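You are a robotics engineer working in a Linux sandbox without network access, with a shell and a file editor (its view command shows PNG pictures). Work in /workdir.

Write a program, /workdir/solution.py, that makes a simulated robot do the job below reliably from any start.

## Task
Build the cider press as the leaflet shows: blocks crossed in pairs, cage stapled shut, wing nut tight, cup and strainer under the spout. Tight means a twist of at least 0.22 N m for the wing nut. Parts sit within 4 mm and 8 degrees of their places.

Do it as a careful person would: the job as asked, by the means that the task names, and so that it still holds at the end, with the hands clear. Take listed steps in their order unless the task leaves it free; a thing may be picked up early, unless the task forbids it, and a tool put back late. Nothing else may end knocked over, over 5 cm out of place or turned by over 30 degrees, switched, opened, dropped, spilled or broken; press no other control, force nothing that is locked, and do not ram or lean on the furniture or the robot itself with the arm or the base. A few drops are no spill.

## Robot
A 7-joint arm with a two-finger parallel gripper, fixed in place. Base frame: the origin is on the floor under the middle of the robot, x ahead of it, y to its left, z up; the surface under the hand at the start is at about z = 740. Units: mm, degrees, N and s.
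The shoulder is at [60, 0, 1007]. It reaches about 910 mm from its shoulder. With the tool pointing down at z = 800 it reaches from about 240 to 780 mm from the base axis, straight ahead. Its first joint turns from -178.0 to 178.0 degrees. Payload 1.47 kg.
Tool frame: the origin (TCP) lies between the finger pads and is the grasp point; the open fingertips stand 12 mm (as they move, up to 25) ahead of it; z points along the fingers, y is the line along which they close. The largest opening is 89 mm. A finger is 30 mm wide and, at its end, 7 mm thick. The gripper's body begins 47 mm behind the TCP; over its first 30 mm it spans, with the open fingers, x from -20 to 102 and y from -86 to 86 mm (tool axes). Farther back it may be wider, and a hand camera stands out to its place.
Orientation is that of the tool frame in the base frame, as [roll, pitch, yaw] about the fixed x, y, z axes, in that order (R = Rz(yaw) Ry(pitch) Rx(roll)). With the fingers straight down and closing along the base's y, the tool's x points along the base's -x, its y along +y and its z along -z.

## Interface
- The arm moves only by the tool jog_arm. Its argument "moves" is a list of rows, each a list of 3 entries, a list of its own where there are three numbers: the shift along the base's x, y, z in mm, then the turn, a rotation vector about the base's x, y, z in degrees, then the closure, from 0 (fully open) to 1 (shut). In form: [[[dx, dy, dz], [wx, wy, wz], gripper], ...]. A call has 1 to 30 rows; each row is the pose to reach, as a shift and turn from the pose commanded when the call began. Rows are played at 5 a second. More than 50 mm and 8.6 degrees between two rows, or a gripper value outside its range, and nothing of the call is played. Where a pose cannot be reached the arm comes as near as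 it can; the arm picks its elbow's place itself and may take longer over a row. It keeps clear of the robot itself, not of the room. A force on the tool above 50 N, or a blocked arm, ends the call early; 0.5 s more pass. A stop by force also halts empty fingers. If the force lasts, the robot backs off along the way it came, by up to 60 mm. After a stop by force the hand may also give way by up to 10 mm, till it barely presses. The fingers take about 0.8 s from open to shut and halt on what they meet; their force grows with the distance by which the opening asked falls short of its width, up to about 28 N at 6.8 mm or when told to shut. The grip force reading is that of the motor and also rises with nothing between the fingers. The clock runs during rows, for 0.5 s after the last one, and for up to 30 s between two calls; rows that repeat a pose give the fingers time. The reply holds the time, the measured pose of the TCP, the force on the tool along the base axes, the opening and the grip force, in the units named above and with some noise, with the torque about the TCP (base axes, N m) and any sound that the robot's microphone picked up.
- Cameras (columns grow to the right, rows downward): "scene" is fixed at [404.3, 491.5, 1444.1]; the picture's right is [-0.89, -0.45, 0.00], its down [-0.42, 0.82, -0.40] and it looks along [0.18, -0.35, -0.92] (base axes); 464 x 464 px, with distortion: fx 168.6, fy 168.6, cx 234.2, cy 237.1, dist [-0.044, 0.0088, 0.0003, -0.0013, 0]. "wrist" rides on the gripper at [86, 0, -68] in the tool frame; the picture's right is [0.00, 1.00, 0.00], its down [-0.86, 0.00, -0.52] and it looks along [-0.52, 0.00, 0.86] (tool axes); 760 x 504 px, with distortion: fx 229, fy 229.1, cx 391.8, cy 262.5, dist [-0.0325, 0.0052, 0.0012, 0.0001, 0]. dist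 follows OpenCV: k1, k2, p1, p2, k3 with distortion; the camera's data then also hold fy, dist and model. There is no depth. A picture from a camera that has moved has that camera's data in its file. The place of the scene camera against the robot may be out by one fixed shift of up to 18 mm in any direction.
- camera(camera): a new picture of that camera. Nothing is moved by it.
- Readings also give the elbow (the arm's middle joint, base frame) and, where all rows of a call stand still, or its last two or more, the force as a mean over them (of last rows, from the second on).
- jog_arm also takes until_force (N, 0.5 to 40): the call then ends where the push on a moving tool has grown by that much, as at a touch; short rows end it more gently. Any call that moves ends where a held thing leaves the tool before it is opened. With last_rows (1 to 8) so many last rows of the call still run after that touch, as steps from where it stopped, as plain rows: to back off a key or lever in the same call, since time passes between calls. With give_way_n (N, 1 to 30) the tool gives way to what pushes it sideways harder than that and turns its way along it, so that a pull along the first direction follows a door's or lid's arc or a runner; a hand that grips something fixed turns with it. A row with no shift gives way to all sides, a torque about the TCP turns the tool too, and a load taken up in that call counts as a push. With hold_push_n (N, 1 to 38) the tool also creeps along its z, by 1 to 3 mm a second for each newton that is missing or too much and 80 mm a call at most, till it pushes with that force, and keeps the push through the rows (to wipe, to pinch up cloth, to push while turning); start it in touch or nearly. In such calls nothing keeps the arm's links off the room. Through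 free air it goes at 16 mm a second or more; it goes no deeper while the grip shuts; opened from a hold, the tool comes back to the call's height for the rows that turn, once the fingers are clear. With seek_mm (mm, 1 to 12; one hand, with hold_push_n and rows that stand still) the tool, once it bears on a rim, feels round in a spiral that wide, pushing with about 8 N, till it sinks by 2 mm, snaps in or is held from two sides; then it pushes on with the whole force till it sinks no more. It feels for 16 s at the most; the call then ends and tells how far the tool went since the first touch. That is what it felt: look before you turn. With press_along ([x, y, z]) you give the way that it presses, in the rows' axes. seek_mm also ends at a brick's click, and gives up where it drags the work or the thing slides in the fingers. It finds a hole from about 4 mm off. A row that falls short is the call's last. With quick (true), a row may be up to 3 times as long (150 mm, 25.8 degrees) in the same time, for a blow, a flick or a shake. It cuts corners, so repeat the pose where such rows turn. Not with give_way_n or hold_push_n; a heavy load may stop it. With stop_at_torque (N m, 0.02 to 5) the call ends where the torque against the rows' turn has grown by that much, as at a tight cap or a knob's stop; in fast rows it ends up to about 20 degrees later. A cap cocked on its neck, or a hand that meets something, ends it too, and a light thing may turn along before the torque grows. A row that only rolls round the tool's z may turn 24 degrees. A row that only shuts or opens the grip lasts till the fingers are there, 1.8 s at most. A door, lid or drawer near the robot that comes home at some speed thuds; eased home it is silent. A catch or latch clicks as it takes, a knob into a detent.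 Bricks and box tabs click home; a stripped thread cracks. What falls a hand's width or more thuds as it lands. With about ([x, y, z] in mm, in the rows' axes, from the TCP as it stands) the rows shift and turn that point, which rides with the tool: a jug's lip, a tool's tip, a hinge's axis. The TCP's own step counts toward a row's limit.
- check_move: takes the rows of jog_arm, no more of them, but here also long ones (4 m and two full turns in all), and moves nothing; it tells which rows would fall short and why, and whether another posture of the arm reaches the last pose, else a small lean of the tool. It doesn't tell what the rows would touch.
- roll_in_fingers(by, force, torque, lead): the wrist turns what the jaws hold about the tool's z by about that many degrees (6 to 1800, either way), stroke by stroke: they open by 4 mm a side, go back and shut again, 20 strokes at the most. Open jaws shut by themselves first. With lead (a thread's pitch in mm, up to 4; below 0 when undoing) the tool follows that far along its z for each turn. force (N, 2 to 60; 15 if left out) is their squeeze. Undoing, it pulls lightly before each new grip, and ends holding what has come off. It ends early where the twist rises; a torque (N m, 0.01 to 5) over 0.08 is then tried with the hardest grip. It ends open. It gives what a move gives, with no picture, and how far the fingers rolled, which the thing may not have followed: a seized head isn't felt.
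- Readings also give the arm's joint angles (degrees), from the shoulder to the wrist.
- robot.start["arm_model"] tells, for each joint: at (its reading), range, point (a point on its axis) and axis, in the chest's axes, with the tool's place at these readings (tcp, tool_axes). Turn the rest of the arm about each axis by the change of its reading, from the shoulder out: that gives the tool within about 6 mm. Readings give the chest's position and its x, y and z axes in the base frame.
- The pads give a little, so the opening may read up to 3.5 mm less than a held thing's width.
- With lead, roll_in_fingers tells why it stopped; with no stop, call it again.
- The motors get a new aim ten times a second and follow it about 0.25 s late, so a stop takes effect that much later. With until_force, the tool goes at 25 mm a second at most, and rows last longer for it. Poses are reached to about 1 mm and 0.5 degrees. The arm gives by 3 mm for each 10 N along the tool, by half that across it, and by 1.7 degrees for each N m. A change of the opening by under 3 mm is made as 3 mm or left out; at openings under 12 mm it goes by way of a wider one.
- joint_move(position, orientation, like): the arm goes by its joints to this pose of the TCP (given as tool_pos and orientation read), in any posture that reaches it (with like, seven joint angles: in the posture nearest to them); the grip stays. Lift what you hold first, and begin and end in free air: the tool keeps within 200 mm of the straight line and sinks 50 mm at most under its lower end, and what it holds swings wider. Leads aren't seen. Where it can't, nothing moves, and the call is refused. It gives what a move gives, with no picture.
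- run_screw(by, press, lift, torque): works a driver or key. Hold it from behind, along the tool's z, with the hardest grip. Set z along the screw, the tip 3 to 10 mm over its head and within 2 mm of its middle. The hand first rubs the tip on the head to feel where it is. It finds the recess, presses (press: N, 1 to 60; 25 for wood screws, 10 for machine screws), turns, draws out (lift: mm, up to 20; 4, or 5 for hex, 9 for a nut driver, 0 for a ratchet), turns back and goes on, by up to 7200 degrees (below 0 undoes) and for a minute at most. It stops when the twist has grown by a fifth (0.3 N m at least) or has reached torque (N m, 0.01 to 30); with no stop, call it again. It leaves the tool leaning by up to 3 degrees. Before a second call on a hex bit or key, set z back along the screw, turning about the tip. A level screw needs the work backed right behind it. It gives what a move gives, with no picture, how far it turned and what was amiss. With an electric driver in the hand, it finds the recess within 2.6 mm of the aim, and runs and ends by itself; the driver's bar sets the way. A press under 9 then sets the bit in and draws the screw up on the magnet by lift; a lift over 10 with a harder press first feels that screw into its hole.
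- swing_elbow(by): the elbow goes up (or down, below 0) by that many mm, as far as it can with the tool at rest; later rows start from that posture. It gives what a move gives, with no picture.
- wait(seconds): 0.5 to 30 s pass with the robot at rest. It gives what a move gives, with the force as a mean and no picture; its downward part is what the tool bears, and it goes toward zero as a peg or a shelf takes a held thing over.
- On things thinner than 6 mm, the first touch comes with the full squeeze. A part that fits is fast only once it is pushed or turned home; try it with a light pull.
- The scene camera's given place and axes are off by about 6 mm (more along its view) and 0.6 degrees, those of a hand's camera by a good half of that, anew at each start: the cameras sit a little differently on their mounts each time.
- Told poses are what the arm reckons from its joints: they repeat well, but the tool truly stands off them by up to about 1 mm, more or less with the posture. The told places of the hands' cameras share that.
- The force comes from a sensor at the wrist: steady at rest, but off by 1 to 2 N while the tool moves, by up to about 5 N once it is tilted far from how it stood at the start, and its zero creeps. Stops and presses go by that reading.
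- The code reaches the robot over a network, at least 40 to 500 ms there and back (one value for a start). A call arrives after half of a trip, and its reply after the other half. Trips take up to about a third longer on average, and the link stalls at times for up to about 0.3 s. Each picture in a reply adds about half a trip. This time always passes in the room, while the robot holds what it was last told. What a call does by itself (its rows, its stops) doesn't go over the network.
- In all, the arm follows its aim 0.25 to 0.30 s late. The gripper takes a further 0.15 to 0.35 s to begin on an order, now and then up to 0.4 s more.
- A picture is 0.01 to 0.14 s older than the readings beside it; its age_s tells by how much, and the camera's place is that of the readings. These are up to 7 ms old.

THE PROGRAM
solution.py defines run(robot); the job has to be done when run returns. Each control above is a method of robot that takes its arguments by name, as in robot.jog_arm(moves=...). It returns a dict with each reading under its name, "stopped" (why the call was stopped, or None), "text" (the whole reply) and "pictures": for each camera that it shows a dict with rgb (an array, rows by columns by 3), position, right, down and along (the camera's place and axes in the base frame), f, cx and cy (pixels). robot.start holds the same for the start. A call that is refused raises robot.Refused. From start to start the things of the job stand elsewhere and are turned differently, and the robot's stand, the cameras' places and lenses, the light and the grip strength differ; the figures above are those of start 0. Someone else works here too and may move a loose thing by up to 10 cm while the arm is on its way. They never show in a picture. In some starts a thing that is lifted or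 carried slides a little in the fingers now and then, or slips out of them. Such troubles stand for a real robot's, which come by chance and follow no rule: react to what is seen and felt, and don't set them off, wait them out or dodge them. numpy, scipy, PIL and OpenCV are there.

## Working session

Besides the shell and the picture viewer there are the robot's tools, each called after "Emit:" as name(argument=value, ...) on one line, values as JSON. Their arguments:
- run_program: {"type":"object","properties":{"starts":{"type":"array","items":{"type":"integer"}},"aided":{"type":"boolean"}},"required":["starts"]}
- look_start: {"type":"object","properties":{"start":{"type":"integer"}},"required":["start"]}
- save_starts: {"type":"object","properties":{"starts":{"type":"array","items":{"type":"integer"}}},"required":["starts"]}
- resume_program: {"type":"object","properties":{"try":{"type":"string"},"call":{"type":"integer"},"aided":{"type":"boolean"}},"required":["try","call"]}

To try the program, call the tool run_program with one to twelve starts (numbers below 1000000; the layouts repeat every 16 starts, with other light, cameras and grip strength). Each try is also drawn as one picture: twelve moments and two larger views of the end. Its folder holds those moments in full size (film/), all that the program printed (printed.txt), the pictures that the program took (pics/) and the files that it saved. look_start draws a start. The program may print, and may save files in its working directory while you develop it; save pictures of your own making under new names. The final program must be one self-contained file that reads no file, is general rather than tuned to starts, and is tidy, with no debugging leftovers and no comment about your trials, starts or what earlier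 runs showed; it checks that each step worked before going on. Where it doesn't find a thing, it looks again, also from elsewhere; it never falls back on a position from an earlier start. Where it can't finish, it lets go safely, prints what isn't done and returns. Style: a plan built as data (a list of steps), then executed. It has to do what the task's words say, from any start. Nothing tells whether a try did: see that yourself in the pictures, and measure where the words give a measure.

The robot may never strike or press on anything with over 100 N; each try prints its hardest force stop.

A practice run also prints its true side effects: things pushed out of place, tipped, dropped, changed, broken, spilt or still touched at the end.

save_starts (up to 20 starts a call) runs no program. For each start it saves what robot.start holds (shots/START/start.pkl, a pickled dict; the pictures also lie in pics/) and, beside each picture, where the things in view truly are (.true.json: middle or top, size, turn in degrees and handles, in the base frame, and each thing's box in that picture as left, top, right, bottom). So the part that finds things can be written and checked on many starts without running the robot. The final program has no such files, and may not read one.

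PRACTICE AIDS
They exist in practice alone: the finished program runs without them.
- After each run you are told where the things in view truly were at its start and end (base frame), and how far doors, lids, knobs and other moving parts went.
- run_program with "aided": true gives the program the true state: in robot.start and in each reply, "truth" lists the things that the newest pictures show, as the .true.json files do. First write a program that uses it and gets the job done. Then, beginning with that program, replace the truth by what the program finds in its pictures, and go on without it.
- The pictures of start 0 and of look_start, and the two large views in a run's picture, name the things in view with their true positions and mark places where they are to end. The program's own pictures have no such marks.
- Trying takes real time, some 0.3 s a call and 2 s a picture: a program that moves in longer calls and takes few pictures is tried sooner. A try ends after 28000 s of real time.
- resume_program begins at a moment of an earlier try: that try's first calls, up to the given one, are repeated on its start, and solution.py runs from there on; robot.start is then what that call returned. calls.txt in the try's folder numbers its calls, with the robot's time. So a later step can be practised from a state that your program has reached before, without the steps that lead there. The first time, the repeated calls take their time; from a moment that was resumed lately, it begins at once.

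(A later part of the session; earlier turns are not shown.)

```bash
cd /workdir; ls; wc -l src/*.py dev/*.py; cat src/10_geometry.py src/20_hand.py
```

```text
__pycache__
dev
pics
runs
shots
solution.py
src
src_009
src_014
src_016
src_018
start0
view
   222 src/10_geometry.py
    87 src/20_hand.py
   272 src/25_parts.py
   344 src/30_vision.py
   123 src/35_scene.py
   200 src/40_arm.py
   352 src/50_plan.py
    37 src/55_steps.py
   484 src/60_build.py
    46 dev/ba.py
    34 dev/base.py
    52 dev/cam.py
    11 dev/crop.py
    14 dev/crops.py
    58 dev/dims.py
    54 dev/exp_drop.py
    20 dev/exp_hop.py
    19 dev/exp_refuse.py
    13 dev/grips.py
    21 dev/held_cache.py
    30 dev/kin.py
    14 dev/leaf.py
   102 dev/log.py
    13 dev/mont.py
     8 dev/pics.py
    82 dev/pmodels.py
    17 dev/staple_cases.py
     2 dev/sub.py
    34 dev/t_12.py
    17 dev/t_12b.py
    17 dev/t_22.py
    11 dev/t_32.py
    27 dev/t_a.py
    13 dev/t_b.py
    31 dev/t_ba.py
    12 dev/t_cal.py
    16 dev/t_drag.py
    11 dev/t_end.py
    27 dev/t_fall.py
    17 dev/t_held.py
    24 dev/t_k.py
    10 dev/t_leaf.py
    15 dev/t_leaf2.py
    10 dev/t_leaf3.py
    21 dev/t_nut.py
    33 dev/t_plan.py
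    14 dev/t_press.py
    15 dev/t_scene.py
    12 dev/t_stance.py
    32 dev/t_sup.py
    18 dev/t_survey.py
     8 dev/t_survey2.py
    18 dev/t_wall.py
    71 dev/util.py
     9 dev/v_drops.py
     7 dev/v_nut.py
    20 dev/x_survey.py
  3301 total
from contextlib import suppress
from copy import copy
from dataclasses import dataclass, field, replace
from functools import cached_property, lru_cache
from itertools import cycle, dropwhile, islice, product
from operator import itemgetter

import cv2
import numpy as np
from scipy import fft, linalg
from scipy.spatial import ConvexHull
from scipy.spatial.transform import Rotation

# ------------------------------------------------------------------ geometry

UP = np.array([0.0, 0.0, 1.0])


def shift(x=0.0, y=0.0, z=0.0):
    pose = np.eye(4)
    pose[:3, 3] = x, y, z
    return pose


def turn(x=0.0, y=0.0, z=0.0):
    """The pose of a rotation vector, in degrees."""
    pose = np.eye(4)
    pose[:3, :3] = cv2.Rodrigues(np.radians([float(x), float(y), float(z)]))[0]
    return pose


def inverse(pose):
    back = np.eye(4)
    back[:3, :3] = pose[:3, :3].T
    back[:3, 3] = -pose[:3, :3].T @ pose[:3, 3]
    return back


def apply(pose, points):
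    return np.asarray(points, float) @ pose[:3, :3].T + pose[:3, 3]


def unit(vectors):
    return vectors / np.maximum(np.linalg.norm(vectors, axis=-1, keepdims=True), 1e-9)


def wrap(degrees):
    return (degrees + 180.0) % 360.0 - 180.0


def yaw_of(pose):
    return np.degrees(np.arctan2(pose[1, 0], pose[0, 0]))


def between(start, end):
    """Shift and rotation vector, in the base's axes, from one pose to another."""
    spin = Rotation.from_matrix(end[:3, :3] @ start[:3, :3].T).as_rotvec(degrees=True)
    return end[:3, 3] - start[:3, 3], spin


def apart(start, end):
    """Distance and angle between two poses."""
    return tuple(np.linalg.norm(part) for part in between(start, end))


def moved(pose, by, spin=(0, 0, 0)):
    """A pose shifted, and turned about its own origin, in the base's axes."""
    return shift(*(pose[:3, 3] + by)) @ turn(*spin) @ shift(*-pose[:3, 3]) @ pose


def spun(pose, angle, about=None):
    """A pose turned about the vertical through a point, or through its origin."""
    about = pose[:3, 3] if about is None else about
    return shift(*about) @ turn(z=angle) @ shift(*-about) @ pose


def level(pose):
    """A pose at the same place and with the same heading, but level."""
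    return shift(*pose[:3, 3]) @ turn(z=yaw_of(pose))


def steps_to(start, end, length, angle):
    """Poses along the straight way, the end included, no more than that length and angle apart."""
    by, spin = between(start, end)
    count = max(1, int(np.ceil(max(np.linalg.norm(by) / length, np.linalg.norm(spin) / angle))))
    return [moved(start, by * share, spin * share) for share in np.arange(1, count + 1) / count]


def arc(radius, first=0.0, last=360.0, count=25):
    angles = np.radians(np.linspace(first, last, count))
    return radius * np.c_[np.cos(angles), np.sin(angles)]


def at_height(outline, z):
    return np.c_[outline, np.full(len(outline), float(z))]


def skin(corners, spacing):
    """Points all over the surface of a convex solid."""
    points = []
    for a, b, c in corners[ConvexHull(corners).simplices]:
        count = int(max(np.linalg.norm([b - a, c - a, c - b], axis=1)) / (spacing / 2)) + 1
        points += [a + (i * (b - a) + j * (c - a)) / count for i in range(count + 1) for j in range(count + 1 - i)]
    points = np.vstack([corners, points])
    thinned = np.unique(np.floor(points / spacing), axis=0, return_index=True)[1]
    return np.vstack([corners, points[thinned]])


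class Shape:
    """A rigid thing: convex solids, which hide and obstruct, and the edges that a picture shows."""

    def __init__(self, gleams=False):
        self.gleams, self.hulls, self.rounds = gleams, [], []
        self.edge_points, self.edge_ways = np.zeros((0, 3)), np.zeros((0, 3))
        self.planes, self.first_plane = np.zeros((0, 4)), []

    def solid(self, corners, at=np.eye(4)):
        corners = apply(at, corners)
        faces = ConvexHull(corners).equations
        faces = faces[np.unique(faces.round(3) + 0.0, axis=0, return_index=True)[1]]
        self.hulls.append(corners)
        self.first_plane.append(len(self.planes))
        self.planes = np.vstack([self.planes, faces])
        self.corners = np.vstack(self.hulls)
        self.middle, self.half = (self.corners.min(0) + self.corners.max(0)) / 2, np.ptp(self.corners, axis=0) / 2
        self.radius = np.linalg.norm(self.corners - self.middle, axis=1).max()
        return self

    def path(self, corners, at=np.eye(4), spacing=3.0):
        corners = apply(at, corners)
        for a, b in zip(corners[:-1], corners[1:]):
            count = max(1, int(np.linalg.norm(b - a) / spacing + 0.37))
            self.edge_points = np.vstack([self.edge_points, a + np.outer((np.arange(count) + 0.5) / count, b - a)])
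            self.edge_ways = np.vstack([self.edge_ways, np.tile(unit(b - a), (count, 1))])
        return self

    def circle(self, radius, z, at=np.eye(4), first=0.0, last=360.0):
        count = max(16, int(np.radians(last - first) * radius / 3.0))
        rim = at_height(arc(radius, first, last, 2 * count + 1)[1::2], z)
        self.edge_points = np.vstack([self.edge_points, apply(at, rim)])
        self.edge_ways = np.vstack([self.edge_ways, unit(np.cross(UP, rim)) @ at[:3, :3].T])
        return self

    def prism(self, outline, z0, z1, at=np.eye(4), edges=True):
        low, high = at_height(outline, z0), at_height(outline, z1)
        if edges:
            for corners in [np.vstack([low, low[:1]]), np.vstack([high, high[:1]]), *zip(low, high)]:
                self.path(corners, at)
        return self.solid(np.vstack([low, high]), at)

    def box(self, x0, x1, y0, y1, z0, z1, at=np.eye(4), edges=True):
        return self.prism([(x0, y0), (x1, y0), (x1, y1), (x0, y1)], z0, z1, at, edges)

    def drum(self, radius, z0, z1, at=np.eye(4), rims=True, sides=True):
        if rims:
            self.circle(radius, z0, at).circle(radius, z1, at)
        if sides and z1 - z0 > 6:
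            self.rod(*apply(at, np.outer((z0 + 1.3, z1 - 1.3), UP)), radius, radius)
        return self.prism(arc(radius, count=13 if radius < 10 else 25)[:-1], z0, z1, at, edges=False)

    def rod(self, a, b, radius_a, radius_b, spacing=2.6, faces=np.zeros((0, 3))):
        """The outline of a round surface from a to b, all round or only between faces with these normals."""
        count = max(2, int(np.linalg.norm(b - a) / spacing))
        shares = (np.arange(count)[:, None] + 0.5) / count
        self.rounds.append((a + shares * (b - a), unit(b - a), radius_a + shares * (radius_b - radius_a), faces))
        return self

    def rounded_box(self, half_sizes, radius, at):
        signs = np.array(list(product((-1, 1), repeat=3)))
        inner = apply(at, signs * (np.array(half_sizes) - radius))
        for a, b in zip(*np.nonzero(np.triu(signs @ signs.T == 1))):
            self.rod(inner[a], inner[b], radius, radius, 1.8, (at[:3, :3] * signs[a]).T[signs[a] == signs[b]])
        ball = radius * unit(np.array(list(product((-1, 0, 1), repeat=3)), float))
        return self.solid((inner[:, None] + ball @ at[:3, :3].T).reshape(-1, 3))

    @cached_property
    def skin(self):
        return np.vstack([skin(hull, 9.0) for hull in self.hulls])

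    def laid(self, pose):
        """The pose, turned like this one, in which the shape lies on z = 0 with its middle over the origin."""
        return shift(*-apply(pose, self.middle)[:2], -apply(pose, self.corners)[:, 2].min()) @ pose

    def edges(self, eye):
        """Points on the edges and outlines that an eye there may see, and their directions."""
        points, ways = [self.edge_points], [self.edge_ways]
        for line, axis, radii, faces in self.rounds:
            toward = eye - line[0] - axis * ((eye - line[0]) @ axis)
            sine = radii.mean() / max(np.linalg.norm(toward), 1e-6)
            for side in (-1, 1) if sine < 0.8 else ():
                out = sine * unit(toward) + side * np.sqrt(1 - sine ** 2) * np.cross(axis, unit(toward))
                if (faces @ out > -0.01).all():
                    points.append(line + radii * out)
                    ways.append(np.tile(unit(points[-1][-1] - points[-1][0]), (len(line), 1)))
        return np.vstack(points), np.vstack(ways)

    def distance(self, points):
        """How far, at least, each point lies outside."""
        heights = points @ self.planes[:, :3].T + self.planes[:, 3]
        return np.maximum.reduceat(heights, self.first_plane, axis=1).min(1)

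    def hides(self, eye, points, grow=-0.35):
        """Which points the solids, grown by that much, hide from the eye."""
        start = points @ self.planes[:, :3].T + self.planes[:, 3] - grow
        rate = unit(eye - points) @ self.planes[:, :3].T
        cross = -start / np.where(np.abs(rate) < 1e-9, 1e-9, rate)
        entering = rate <= -1e-9
        enter = np.maximum.reduceat(np.where(entering, cross, 0.0), self.first_plane, axis=1)
        leave = np.minimum.reduceat(np.where(entering, np.inf, cross), self.first_plane, axis=1)
        leave = np.minimum(leave, np.linalg.norm(eye - points, axis=1)[:, None])
        return (leave > np.maximum(enter, 0.0) + 0.05).any(1)


def clearance(points, bodies, far=20.0):
    """How near points come to these (shape, pose) bodies; far, if they keep farther off than that."""
    least = far
    for shape, pose in bodies:
        local = apply(inverse(pose), points)
        local = local[(np.abs(local - shape.middle) < shape.half + least).all(1)]
        if len(local):
            least = min(least, shape.distance(local).min())
    return least


# ------------------------------------------------------------------ the hand

OPEN = 88.8
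WRIST = 247.0       # how far the wrist lies behind the TCP


def tool_down(yaw, lean=0.0):
    """Fingers down with the camera toward yaw; a lean tips the hand's back toward the camera's side."""
    return turn(z=yaw) @ turn(y=lean) @ turn(x=180)


def tip_of(gap):
    """How far the fingertips stand ahead of the TCP at an opening."""
    return np.sqrt(55.0 ** 2 - (gap / 2 - 9.0) ** 2) - 29.9


def hand_shape(gap):
    """Fingers, linkage and body at an opening, in the tool's frame."""
    return _hand_shape(int(round(gap)))


@lru_cache(maxsize=None)
def _hand_shape(gap):
    half, tip, hand = gap / 2, tip_of(gap), Shape()
    for at in (np.eye(4), turn(z=180)):
        hand.box(-15.5, 15.5, half, half + 7, tip - 39, tip, at, edges=False)
        hand.box(-13, 13, half + 4, half + 12, tip - 44, tip - 11, at, edges=False)
        knuckle = [(half + 33, tip - 58), (half + 33, tip - 68), (half + 5, tip - 50)]
        for rest in ([(half + 5, tip - 36), (half + 17, tip - 38)], [(48, -97), (14, -76)]):
            hand.solid([(x, y, z) for x in (-13, 13) for y, z in knuckle + rest], at)
    return hand.solid([(x * a, y * b, z) for a in (-1, 1) for b in (-1, 1) for x, y, z in (
        (20, 40, -47), (15, 50, -49), (26, 44, -56), (20, 54, -60), (30, 30, -77), (22, 54, -90),
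        (34, 20, -110), (38, 12, -150), (20, 47, -145))])


@lru_cache(maxsize=None)
def _hand_skin(gap):
    rear = Shape().box(-58, -30, -16, 16, -123, -85, edges=False)
    rear.solid([(x, y, z) for y in (-22, 22) for x, z in ((104, -56), (120, -84), (112, -102), (84, -106), (66, -78))])
    rear.solid([(x, y, z) for y in (-10, 10) for x, z in ((76, -86), (86, -100), (30, -132), (30, -112))])
    rear.drum(39, -190, -150).box(-11, 11, -56, -30, -184, -162, edges=False)
    hulls = _hand_shape(gap).hulls
    pads, links = hulls[0:8:4], hulls[1:4] + hulls[5:]
    return (np.vstack([skin(hull, 5.0) for hull in pads]),
            np.vstack([skin(hull, 9.0) for hull in links + rear.hulls]))


def hand_skin(gap):
    """Points on the two pads, and on all the rest of the hand with its camera and boxes."""
    return _hand_skin(int(round(gap)))


@dataclass(eq=False)
class Grip:
    """A way to hold a thing: the tool's pose in the thing's frame, and the point between the pads.

    With a skew the jaws come on turned by that much, and line the thing up as they shut.
    For an axial grip they have to come and go along the fingers.
    """
    pose: np.ndarray
    point: np.ndarray
    width: float
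    cost: float
    skew: float = 0.0
    axial: bool = False

    @property
    def opening(self):
        return min(OPEN, self.width + 22 + 0.9 * abs(self.skew))

    @property
    def release(self):
        return self.width + 9


def pinches(floor, height, width, yaws, leans, offsets=(0,), skews=(0,), cost=0.0):
    """Grips on a thing of some width that rises by a height from the floor down to which the pads may reach."""
    pad = np.array([(x, 0, tip_of(width) - z) for x in np.linspace(-15, 15, 31) for z in range(38)])
    grips = []
    for yaw, lean, offset, skew in product(yaws, leans, offsets, skews):
        across, _, up = apply(tool_down(0, lean), pad).T
        at = floor @ turn(z=yaw) @ shift(offset)
        pose = at @ shift(-across[up < up.min() + height].mean(), 0, -up.min()) @ tool_down(0, lean)
        grips.append(Grip(pose, at[:3, 3], width, cost + (lean / 30) ** 2 + (offset / 30) ** 2 + abs(skew) / 8, skew))
    return grips
```

```bash
cd /workdir; cat src/25_parts.py
```

```text
# ----------------------------------------------------------------- the things
# Each shape stands on z = 0 as it lies on the table. The press's x axis runs from the spindle to the spout.

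TABLE = 740.0
TABLE_TOP = np.array([(-660, -230), (740, 470)])    # its corners, in the press's frame
BOARD, FLOOR, SPINDLE_TOP, CUP_X = 16.0, 103.3, 247.4, 131.8
LUG_X, LUG_Y, LUG_TOP = 12.0, 91.0, 86.0
LUGS = [(LUG_X, LUG_Y, LUG_TOP), (LUG_X, -LUG_Y, LUG_TOP)]
REST_TOP = 32.3
LYING = shift(0, 9, 6) @ turn(x=90)     # a staple on its side, from the frame in which its legs point down
LEG = 25.0
BLOCK_SIDES = 22, 20                    # as the jaws read them: its width and its height
NUT_START, NUT_SEAT, PITCH = FLOOR + 129.5, FLOOR + 119.3, 2.0
LEDGES = (BOARD, *(FLOOR + z for z in (4, 20, 36, 56, 76, 96)))     # heights at which a fallen thing may lie on the press
STANDOFF = 45.0                         # the last look at a thing is from this far above the grip


def press_shape():
    press = Shape().box(-110.3, 173.7, -107, 107, 0, BOARD).drum(98.8, 99, FLOOR, rims=False, sides=False)
    for radius, z in ((98.8, 114.3), (93.6, 114.3), (93.6, FLOOR), (98.8, 99)):
        press.circle(radius, z, first=10, last=350)
    for angle in range(15, 360, 15):
        press.box(93.6, 98.3, -12.6, 12.6, 99, 114.3, turn(z=angle), edges=False)
    for side in (1, -1):
        press.box(-2, 2, side * 71.3, side * 87.4, FLOOR, 116)
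        press.box(98.8, 117.2, side * 11.3, side * 14.7, 99.5, 112.3)
        press.box(-13, 13, -3.5, 3.5, BOARD, BOARD + 8, shift(CUP_X - 11, side * 31.5) @ turn(z=side * 18), edges=False)
    press.box(93.6, 117.2, -11.3, 11.3, 99.5, FLOOR, edges=False)
    press.drum(6.7, FLOOR, SPINDLE_TOP - 5, rims=False).drum(4, SPINDLE_TOP - 5, SPINDLE_TOP, rims=False, sides=False)
    press.circle(4, SPINDLE_TOP).circle(27.1, BOARD, shift(CUP_X)).circle(23.8, BOARD, shift(CUP_X))
    for angle in (60, 180, 300):
        press.drum(6.5, BOARD, 99, turn(z=angle) @ shift(88.7), rims=False)
    return press


def cage_shape():
    cage = Shape()
    for stave in range(8):
        cage.box(70.7, 78.3, -11.15, 11.15, 0, 94, turn(z=(stave - 3.5) * 22.12))
    for z0, z1 in ((14, 30), (70, 86)):
        cage.circle(80.5, z0, first=-84, last=84).circle(80.5, z1, first=-84, last=84)
        for angle in range(-77, 78, 14):
            cage.box(78.3, 80, -9.8, 9.8, z0, z1, turn(z=angle), edges=False)
    for side in (1, -1):
        at = shift(LUG_X, side * LUG_Y)
        cage.drum(7.3, 69, LUG_TOP, at).circle(3.3, LUG_TOP, at)
    return cage


def moon_shape():
    moon = Shape().box(24.2, 43.4, -42.6, 42.6, 12, 26).prism(arc(65.6, -76, 76, 13), 0, 12, edges=False)
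    for side in (1, -1):
        moon.prism([(1, side * 15.5), (1, side * 65.6), (16, side * 63.6), (16, side * 8)], 0, 12, edges=False)
    for z in (0, 12):
        moon.circle(65.6, z, first=-89, last=89).circle(15.5, z, first=-86, last=86)
        moon.path([(1, 15.5, z), (1, 65.6, z)]).path([(1, -15.5, z), (1, -65.6, z)])
    return moon


def nut_shape():
    nut = Shape().drum(14.8, 0, 20).circle(7.6, 20)
    wing = [(13, 2), (21.5, 6.3), (29.7, 20.5), (29.1, 32), (26.8, 35.3), (18.2, 34.1), (13, 20)]
    for angle in (0, 180):
        nut.prism(wing, -3.9, 3.9, turn(z=angle) @ turn(x=90))
    return nut


def staple_shape():
    staple = Shape(gleams=True).rounded_box((17.5, 5.6, 8.4), 2.5, LYING @ shift(z=9))
    for side in (1, -1):
        at = LYING @ shift(side * LUG_X)
        staple.drum(1.9, -19.5, 0, at, rims=False).drum(0.6, -LEG, -19.5, at, rims=False, sides=False)
        staple.rod(*apply(at, [(0, 0, -19.5), (0, 0, -LEG)]), 1.9, 0.5, spacing=1.3)
        staple.path([(-0.3, 0, -LEG), (0.3, 0, -LEG)], at, spacing=0.2)
    return staple


def cup_shape():
    cup = Shape().drum(27, 0, 54).circle(23.9, 54).circle(27, 43.9).circle(27, 49.5)
    cup.drum(3.5, 14, 41, shift(45.3), rims=False)
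    for z in (12.9, 42.8):
        cup.drum(3.5, 27, 43, shift(z=z) @ turn(y=90), rims=False)
    return cup.path([(29, -3.4, 44), (47, -3.4, 44), (48.8, 0, 44), (47, 3.4, 44), (29, 3.4, 44)], spacing=1.5)


def strainer_shape():
    strainer = Shape().circle(29, 17).circle(26.9, 17).circle(29, 7).circle(19.9, 9).circle(15.9, 2)
    for angle in range(0, 360, 20):
        strainer.box(26.9, 28.6, -5, 5, 7, 17, turn(z=angle), edges=False)
        strainer.box(19.9, 28, -4.4, 4.4, 7, 9, turn(z=angle), edges=False)
    return strainer.drum(17, 0, 2, rims=False, sides=False)


def rest_shape():
    rest = Shape().box(-44.8, 44.8, -29.8, 29.8, 0, REST_TOP)
    for x in (-24, 24):
        for y in (-LUG_X, LUG_X):
            rest.circle(3.5, REST_TOP, shift(x, y))
    return rest


def leaflet_shape():
    """The sheet leans back along its x axis; its foot lies along y."""
    leaflet = Shape().prism([(0, 0), (0, 4), (151, 265), (190, 0)], -210, 210, turn(x=90), edges=False)
    for y in (-210, -120, -40, 40, 120, 210):
        leaflet.path([(0, y, 4.5), (136, y, 240)], spacing=8)
    return leaflet.path([(0, -210, 4), (0, 210, 4)], spacing=8)


@dataclass(eq=False)
class Stance:
    """A way to lie on the table, and the stance to which a thing is turned next on its way back upright."""
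    pose: np.ndarray
    period: float
    spots: np.ndarray
    grips: list
    then: "Stance" = None

    @property
    def drop(self):
        """How far above the table a thing that was taken from this stance is let go."""
        return 2.0 if self.then else 0.0


@dataclass(eq=False)
class Kind:
    """A kind of thing: how many there are, their shape, its turn of symmetry, where it shows which colour, its grips."""
    name: str
    count: int
    shape: Shape
    period: float
    colour: str
    spots: np.ndarray
    grips: list = ()
    heights: tuple = (0.0,)     # above the table, at which it may be found

    def __post_init__(self):
        self.stances = [Stance(self.shape.laid(shift()), self.period, self.spots, self.grips)]

    def may_topple(self, rotation, period, spots, grips, then=None):
        """Adds a stance, with those of the grips at which the hand keeps clear of the thing itself."""
        def fits(grip):
            hand = np.vstack(hand_skin(grip.release))
            return all(clearance(apply(grip.pose, hand - back * UP), [(self.shape, shift())], 1) >= 1 for back in (0, 12))
        grips = [replace(grip, axial=True) for grip in grips if fits(grip)]
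        self.stances.append(Stance(self.shape.laid(rotation), period, spots, grips, then or self.stances[0]))
        return self.stances[-1]

    def stance_at(self, pose):
        return max(self.stances, key=lambda stance: stance.pose[2, :3] @ pose[2, :3])

    def spots_at(self, pose):
        return apply(pose, self.stance_at(pose).spots)


def spots_along(x0, x1, y, z):
    return at_height(np.c_[np.linspace(x0, x1, 9), np.full(9, y)], z)


LEANS, FAR_LEANS, SKEWS = (0, 12, -12, 24, -24, 35, -36, -48), (-36, -48, -56), (25, -25, 42, -42)
PRESS = Kind("press", 1, press_shape(), 360, "red", at_height(arc(50), FLOOR))
LEAFLET = Kind("leaflet", 1, leaflet_shape(), 360, "pale",
               np.array([(x, y, 6 + x * 1.73) for x in range(10, 71, 15) for y in range(-180, 181, 60)]))
WALL = Kind("wall", 1, Shape().box(-900, 900, 480, 600, -50, 900, edges=False), 360, "pale", np.zeros((0, 3)))
CAGE = Kind("cage half", 2, cage_shape(), 360, "wood", at_height(arc(74.5, -77.4, 77.4, 8), 94),
            [grip for gap in (0, 1, -1, 2, -2) for grip in
             pinches(turn(z=22.12 * gap) @ shift(74.8, 0, 70), 24, 11.4, (90, -90), LEANS, cost=2.5 * abs(gap))])
DISC = Kind("drain disc", 1, Shape().drum(67.8, 0, 10).drum(13.8, 10, 24).circle(7.9, 24), 0, "wood",
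            at_height(arc(50), 10), pinches(shift(z=12), 12, 27.6, (0,), (0, 20, -20, 37, 41, -40)))
MOON = Kind("half-moon board", 2, moon_shape(), 360, "wood", at_height(arc(55, -80, 80, 12), 12),
            pinches(shift(33.8, 0, 14), 12, 19.2, (90, -90), LEANS, (0, 14, -14, 24, -24))
            + pinches(shift(33.8, 0, 14), 12, 19.2, (90, -90), FAR_LEANS, skews=SKEWS))
REST = Kind("staple rest", 1, rest_shape(), 180, "wood", spots_along(-35, 35, 0, REST_TOP))
PLATE = Kind("pressure plate", 1, Shape().drum(43.8, 0, 6).drum(15.7, 6, 18).circle(8, 18), 0, "red",
             at_height(arc(32), 6), pinches(shift(z=8), 10, 31.4, (0,), LEANS))
CUP = Kind("cup", 1, cup_shape(), 360, "pale", at_height(arc(25.5), 54),
           pinches(shift(z=32), 22, 54, (0, 180), LEANS)
           + pinches(shift(z=32), 22, 54, (25, -25, 48, -48, 132, -132, 155, -155), LEANS, cost=1)
           + pinches(shift(z=47.5), 6.5, 54, (70, -70, 90, -90, 110, -110), LEANS, cost=4))
BLOCK = Kind("block", 6, Shape().box(-49.7, 49.7, -10.85, 10.85, 0, 20), 180, "wood", spots_along(-42, 42, 0, 20),
             pinches(shift(z=3), 17, BLOCK_SIDES[0], (0,), LEANS, (0, 22, -22, 30, -30))
             + pinches(shift(z=3), 17, BLOCK_SIDES[0], (0,), FAR_LEANS, skews=SKEWS))
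STRAINER = Kind("strainer", 1, strainer_shape(), 0, "grey", at_height(arc(23), 9),
                pinches(shift(z=4), 13, 58, (0,), LEANS))
WASHER = Kind("washer", 1, Shape().drum(17.6, 0, 5).circle(8.4, 5), 0, "brass", at_height(arc(13), 5),
              pinches(shift(z=-3), 8, 35.2, (0,), LEANS) + pinches(shift(z=1.6), 3.4, 35.2, (0,), LEANS, cost=5),
              (8.2, 0.0))
NUT = Kind("wing nut", 1, nut_shape(), 180, "dark",
           np.vstack([at_height(arc(11, count=9), 20), [(22, 0, 34), (-22, 0, 34)]]),
           pinches(shift(z=3), 17, 29.6, (0,), LEANS) + pinches(shift(z=18.5), 14, 59, (90,), LEANS, cost=2)
           + pinches(shift(z=3), 17, 29.6, (20, -20), FAR_LEANS, cost=3))
STAPLE = Kind("staple", 2, staple_shape(), 360, "brass", spots_along(-13, 13, 0, 12),
              pinches(shift(z=2), 9.5, 35, (90, -90), (0, 10, -10, 20, -20, 35, -35, -45, -50, -55))
              + pinches(shift(z=2), 9.5, 35, (90, -90), FAR_LEANS, skews=(20, -20))
              + pinches(shift(0, 12.7, 2), 9.5, 42.6, (0, 180), (0, 6, -6, 12, -12, 20, -20), cost=6)
              + pinches(LYING @ shift(z=3), 15, 35, (90, -90), (0, 12, -12, -24, -36), (0, 6, -6))
              + pinches(LYING @ shift(z=3), 15, 35, (90, -90), (24,), (0, 6, -6), cost=2)
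              + pinches(LYING @ shift(z=10), 8, 11, (0, 180), (0, -12, -24, -36), cost=8))
KINDS = [PRESS, LEAFLET, CAGE, DISC, MOON, REST, PLATE, CUP, BLOCK, STRAINER, WASHER, NUT, STAPLE]
TINTS = {   # the least and the most redness, yellowness and lightness, against the table's grey
    "red": ((0.55, -0.3, -2.0), (2.5, 0.5, 0.3)),
    "wood": ((0.08, 0.17, -0.9), (0.5, 0.68, 0.7)),
    "brass": ((0.0, 0.55, -0.9), (0.55, 2.5, 1.0)),
    "dark": ((-0.18, -0.18, -3.0), (0.2, 0.2, -0.3)),
    "pale": ((-0.15, -0.15, 0.03), (0.22, 0.22, 2.0)),
    "grey": ((-0.15, -0.15, -0.5), (0.15, 0.15, 1.2)),
}


def add_toppled_stances():
    """A toppled thing is taken with the hand leaning far to one side, and set up with it leaning to the other."""
    leans, on_side = (0, -20, -45, -50, -55, 35), turn(x=90)

    spots = at_height(arc(74.5, -55, 55, 6), 47)
    grips = [grip for side in (1, -1) for grip in
             pinches(turn(z=side * 77.4) @ shift(74.8, 0, 42) @ turn(x=-side * 90) @ shift(z=-8), 19, 9, (90, -90),
                     (0, 20, -20, 38, -38, 48, -48))
             + pinches(turn(z=side * 66.4) @ shift(74.8, 0, 75), 19, 11, (90, -90), (42, -42, -52), cost=1)
             + pinches(turn(z=side * 55.3) @ shift(74.8, 0, 75), 19, 10, (90, -90), (42, -42, -52), cost=2)]
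    on_its_back = CAGE.may_topple(turn(y=90), 360, spots, grips)
    for rotation in (turn(y=90) @ turn(z=11), turn(y=90) @ turn(z=-11), turn(y=-90)):
        CAGE.may_topple(rotation, 360, spots, grips)
    CAGE.may_topple(turn(x=180), 360, at_height(spots[:, :2], 0), grips, on_its_back)

    def topple_nut(rotation, then=None):
        lying = NUT.shape.laid(rotation)
        floor = inverse(lying) @ shift(*apply(lying, 25 * UP)[:2], 2.5)
        return NUT.may_topple(rotation, 360, at_height(arc(8), 10), pinches(floor, 10, 58, (90, -90), leans), then)
    topple_nut(on_side @ turn(z=22))
    topple_nut(on_side @ turn(z=-22))
    topple_nut(turn(x=125), topple_nut(on_side))

    for handle in (-31, 90, 211):
        rotation = on_side @ turn(z=handle)
        CUP.may_topple(rotation, 360, at_height(arc(15), 25),
                       pinches(shift(z=35) @ inverse(rotation) @ shift(z=-8), 14, 54, (90, -90), leans))

    spots, (width, height) = spots_along(-42, 42, 0, 10), BLOCK_SIDES
    on_end = BLOCK.may_topple(turn(y=-90), 180, spots, pinches(shift(25, 0, 3), 17, width, (180,), (-45, -50, -55))
                              + pinches(shift(35, 0, 10) @ turn(y=90), 14, width, (0,), (0, -20)))
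    BLOCK.may_topple(on_side, 180, spots, pinches(shift(25, -8, 10) @ inverse(on_side), 18, height, (180,), leans), on_end)


add_toppled_stances()


@dataclass(eq=False)
class Thing:
    kind: Kind
    pose: np.ndarray
    sure: bool = True       # the last look at its place showed it there
    built: bool = False
    setbacks: int = 0
    falls: int = 0
    way_out: tuple = ()     # offsets by which it leaves a tight place, the farthest first
    failed: tuple = ()      # the grips that have gone wrong on it
    fallen: bool = False    # it is missing, and may lie in any stance and on top of others
    haunts: tuple = ()      # where it was last taken from and bound for: poses, each with its way out

    @property
    def body(self):
        return self.kind.shape, self.pose

    @property
    def middle(self):
        return apply(self.pose, self.kind.shape.middle)

    @property
    def stance(self):
        return self.kind.stance_at(self.pose)
```

```bash
cd /workdir; cat src/40_arm.py
```

```text
# ------------------------------------------------------------------- the arm

class Setback(Exception):
    """A try went wrong in a way that another try may mend."""


class Slip(Setback):
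    """What the fingers held has left them."""


def pose_of(reading):
    pose = shift(*reading["tool_pos"])
    pose[:3, :3] = Rotation.from_euler("xyz", reading["orientation"], degrees=True).as_matrix()
    return pose


class Joints:
    """The arm's kinematics, for many postures at a time."""

    def __init__(self, start):
        model = start["arm_model"]
        chest = shift(*start["chest position"])
        chest[:3, :3] = Rotation.from_matrix(np.array(start["chest axes"], float).T).as_matrix()
        self.at, self.limits = np.array(model["at"], float), np.array(model["range"], float)
        self.points, self.axes = apply(chest, model["point"]), unit(np.array(model["axis"]) @ chest[:3, :3].T)
        self.tool = shift(*model["tcp"])
        self.tool[:3, :3] = Rotation.from_matrix(np.array(model["tool_axes"], float).T).as_matrix()
        self.tool = chest @ self.tool
        self.shoulder = self.points[0]

    def forward(self, angles):
        """The tool's poses, and a point on and the direction of each joint's axis."""
        chain = np.tile(np.eye(4), (len(angles), 1, 1))
        points, axes = np.zeros((2, len(angles), 7, 3))
        for joint, (point, axis) in enumerate(zip(self.points, self.axes)):
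            points[:, joint] = chain[:, :3, :3] @ point + chain[:, :3, 3]
            axes[:, joint] = chain[:, :3, :3] @ axis
            link = np.tile(np.eye(4), (len(angles), 1, 1))
            link[:, :3, :3] = Rotation.from_rotvec(np.outer(angles[:, joint] - self.at[joint], axis),
                                                   degrees=True).as_matrix()
            link[:, :3, 3] = point - link[:, :3, :3] @ point
            chain = chain @ link
        return chain @ self.tool, points, axes

    def solve(self, poses, near=None):
        """Postures for these poses, with the elbow up or near given ones, and which of them reach."""
        poses = np.asarray(poses)
        out = poses[:, :3, 3] - self.shoulder
        heading = np.degrees(np.arctan2(out[:, 1], out[:, 0]))
        angles = np.tile([0.0, 15, 0, 100, 0, 65, 0], (len(poses), 1))
        angles[:, 0] = heading
        angles[:, 6] = wrap(heading - np.degrees(np.arctan2(-poses[:, 0, 1], poses[:, 1, 1])) - 180)
        if near is not None:
            angles = np.array(near, float)
        low, high = self.limits[:, 0] + 4, self.limits[:, 1] - 4
        low[3], low[6], high[6] = 34.0, -400.0, 400.0
        freedom = np.array([1, 1, 0.04, 1, 1, 1, 1])
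        for _ in range(30):
            tools, points, axes = self.forward(angles)
            spin = Rotation.from_matrix(poses[:, :3, :3] @ tools[:, :3, :3].transpose(0, 2, 1)).as_rotvec()
            miss = np.c_[poses[:, :3, 3] - tools[:, :3, 3], 300 * spin]
            if np.abs(miss).max() < 0.05:
                break
            rates = np.concatenate([np.cross(axes, tools[:, None, :3, 3] - points), 300 * axes], 2) * freedom[:, None]
            pull = np.linalg.solve(rates.transpose(0, 2, 1) @ rates + 30 * np.eye(6), miss[..., None])
            step = np.degrees((rates @ pull)[..., 0]) * freedom
            angles = np.clip(angles + step * np.minimum(1, 25 / (np.abs(step).max(1, keepdims=True) + 1e-9)), low, high)
        if near is None:
            angles[:, 6] = wrap(angles[:, 6])
        return angles, (np.abs(miss).max(1) < 0.6) & (np.abs(angles[:, 6]) < self.limits[6, 1] - 10)

    @staticmethod
    def strain(angles):
        """How awkward postures are: stretched, folded, the elbow far back, the wrist far round or nearly straight."""
        def beyond(value, limit, scale):
            return (np.maximum(value - limit, 0) / scale) ** 2
        return (beyond(-angles[:, 3], -50, 10) + beyond(angles[:, 3], 160, 8) + beyond(np.abs(angles[:, 6]), 110, 40)
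                + beyond(np.abs(angles[:, 4]), 35, 30) + beyond(np.abs(angles[:, 2]), 3, 10)
                + beyond(-angles[:, 1], 34, 3) * (angles[:, 0] < -12))

    def links(self, angles):
        """Points along forearm and wrist; the links lie within 55 mm of them."""
        _, points, axes = self.forward(angles)
        elbow, wrist, flange = points[:, 3], points[:, 5], points[:, 6]
        behind = wrist - 200 * axes[:, 4]
        spine = [elbow, (elbow + behind) / 2, *(behind + (wrist - behind) * share for share in (0, 0.25, 0.5, 0.75, 1)),
                 flange - 50 * axes[:, 6], flange - 110 * axes[:, 6]]
        return np.stack(spine, 1)


class Arm:
    """Moves the robot and takes the hand camera's pictures. Its poses are those that agree with the camera's data."""

    def __init__(self, robot):
        self.robot, self.reading, self.joints = robot, robot.start, Joints(robot.start)
        self.closure, self.aim = 0.0, pose_of(robot.start)
        self.mount = self.told_mount = inverse(self.aim) @ told_camera(robot.start["pictures"]["wrist"])
        self.offset = np.zeros(3)       # from the tool's place as it is read to that by the last picture's data
        self.sightings = []             # the tool's axes and that offset, picture by picture
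        self.least_gap = -np.inf        # while the fingers hold something they stay wider than this

    @property
    def pose(self):
        return shift(*self.offset) @ pose_of(self.reading)

    @property
    def gap(self):
        return self.reading["finger_gap"]

    @property
    def angles(self):
        return np.array(self.reading["joint angles"], float)

    @property
    def twist(self):
        """The torque against a clockwise turn of the tool, seen from above."""
        return self.reading["torque"][2]

    def view_of(self, picture):
        tool = told_camera(picture) @ inverse(self.told_mount)
        self.offset = tool[:3, 3] - self.reading["tool_pos"]
        self.sightings.append((tool[:3, :3], self.offset))
        return View(picture, tool, self.mount, self.gap)

    def look(self):
        return self.view_of(self.robot.camera(camera="wrist")["pictures"]["wrist"])

    def centre_tool(self, views):
        """Counts the part of the offset that turns with the tool as a part of the camera's place on it."""
        rows = np.vstack([np.c_[axes, np.eye(3)] for axes, _ in self.sightings] + [0.5 * np.eye(6)[2]])
        error = np.linalg.lstsq(rows, np.append([offset for _, offset in self.sightings], 0), rcond=None)[0][:3]
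        self.mount, self.told_mount = shift(*error) @ self.mount, shift(*error) @ self.told_mount
        self.offset, self.sightings = self.offset - self.pose[:3, :3] @ error, []
        for view in views:
            view.tool, view.mount = view.tool @ shift(*-error), self.mount

    def rebase(self):
        """Reckons the next moves from where the tool is, not from where it was sent."""
        self.aim = self.pose

    def arrived(self, reading, goal):
        """Takes in the reply to a move, and tells whether the tool is at its goal."""
        self.reading = reading
        there = not reading["stopped"] and apart(goal, self.pose)[0] < 8
        self.aim = goal if there else self.pose
        if self.gap < self.least_gap:
            self.least_gap = -np.inf
            raise Slip("it slipped out of the fingers")
        return there

    def follow(self, poses, **guards):
        """Plays poses as rows. Tells whether all of them were played."""
        for first in range(0, len(poses), 30):
            batch = poses[first:first + 30]
            rows = [[*(part.tolist() for part in between(self.aim, pose)), self.closure] for pose in batch]
            if not self.arrived(self.robot.jog_arm(moves=rows, **guards), batch[-1]):
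                return False
        return True

    def line(self, *goals, step=35.0, settle=1, **guards):
        """Goes straight from goal to goal, in rows of that length, and stays at the last for some rows."""
        poses = [pose for leg in zip((self.aim, *goals), goals) for pose in steps_to(*leg, step, 7.0)]
        return self.follow(poses + poses[-1:] * settle, **guards)

    def roll(self, angle, step, rise=0.0, **guards):
        """Turns the upright tool about itself, in rows of that angle. Tells whether all of them were played."""
        count = int(np.ceil(abs(angle) / step))
        return self.follow([moved(self.aim, rise * share * UP, angle * share * UP)
                            for share in np.arange(1, count + 1) / count], **guards)

    def swing(self, pose, angles=None):
        """Goes to a pose by the joints. Tells whether it got there."""
        angles = self.joints.solve([pose])[0][0] if angles is None else angles
        orientation = Rotation.from_matrix(pose[:3, :3]).as_euler("xyz", degrees=True)
        try:
            reading = self.robot.joint_move(position=(pose[:3, 3] - self.offset).tolist(),
                                            orientation=orientation.tolist(), like=angles.tolist())
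        except self.robot.Refused:
            return False
        return self.arrived(reading, pose)

    def raise_elbow(self):
        """Brings the elbow back up if it has wandered to one side."""
        if abs(self.angles[2]) > 12:
            with suppress(self.robot.Refused):
                self.arrived(self.robot.swing_elbow(by=60), self.aim)

    def open(self, gap):
        self.least_gap, self.closure = -np.inf, float(np.clip((89.6 - gap) / 90.0, 0, 1))
        self.follow([self.aim] * 2)

    def shut(self, width):
        """Shuts the jaws, and tells whether they hold something of that width."""
        self.closure = 1.0
        self.follow([self.aim] * 3)
        holding = width - 5 < self.gap < width + 4
        self.least_gap = max(self.gap - 6, self.gap / 2) if holding else -np.inf
        return holding
```

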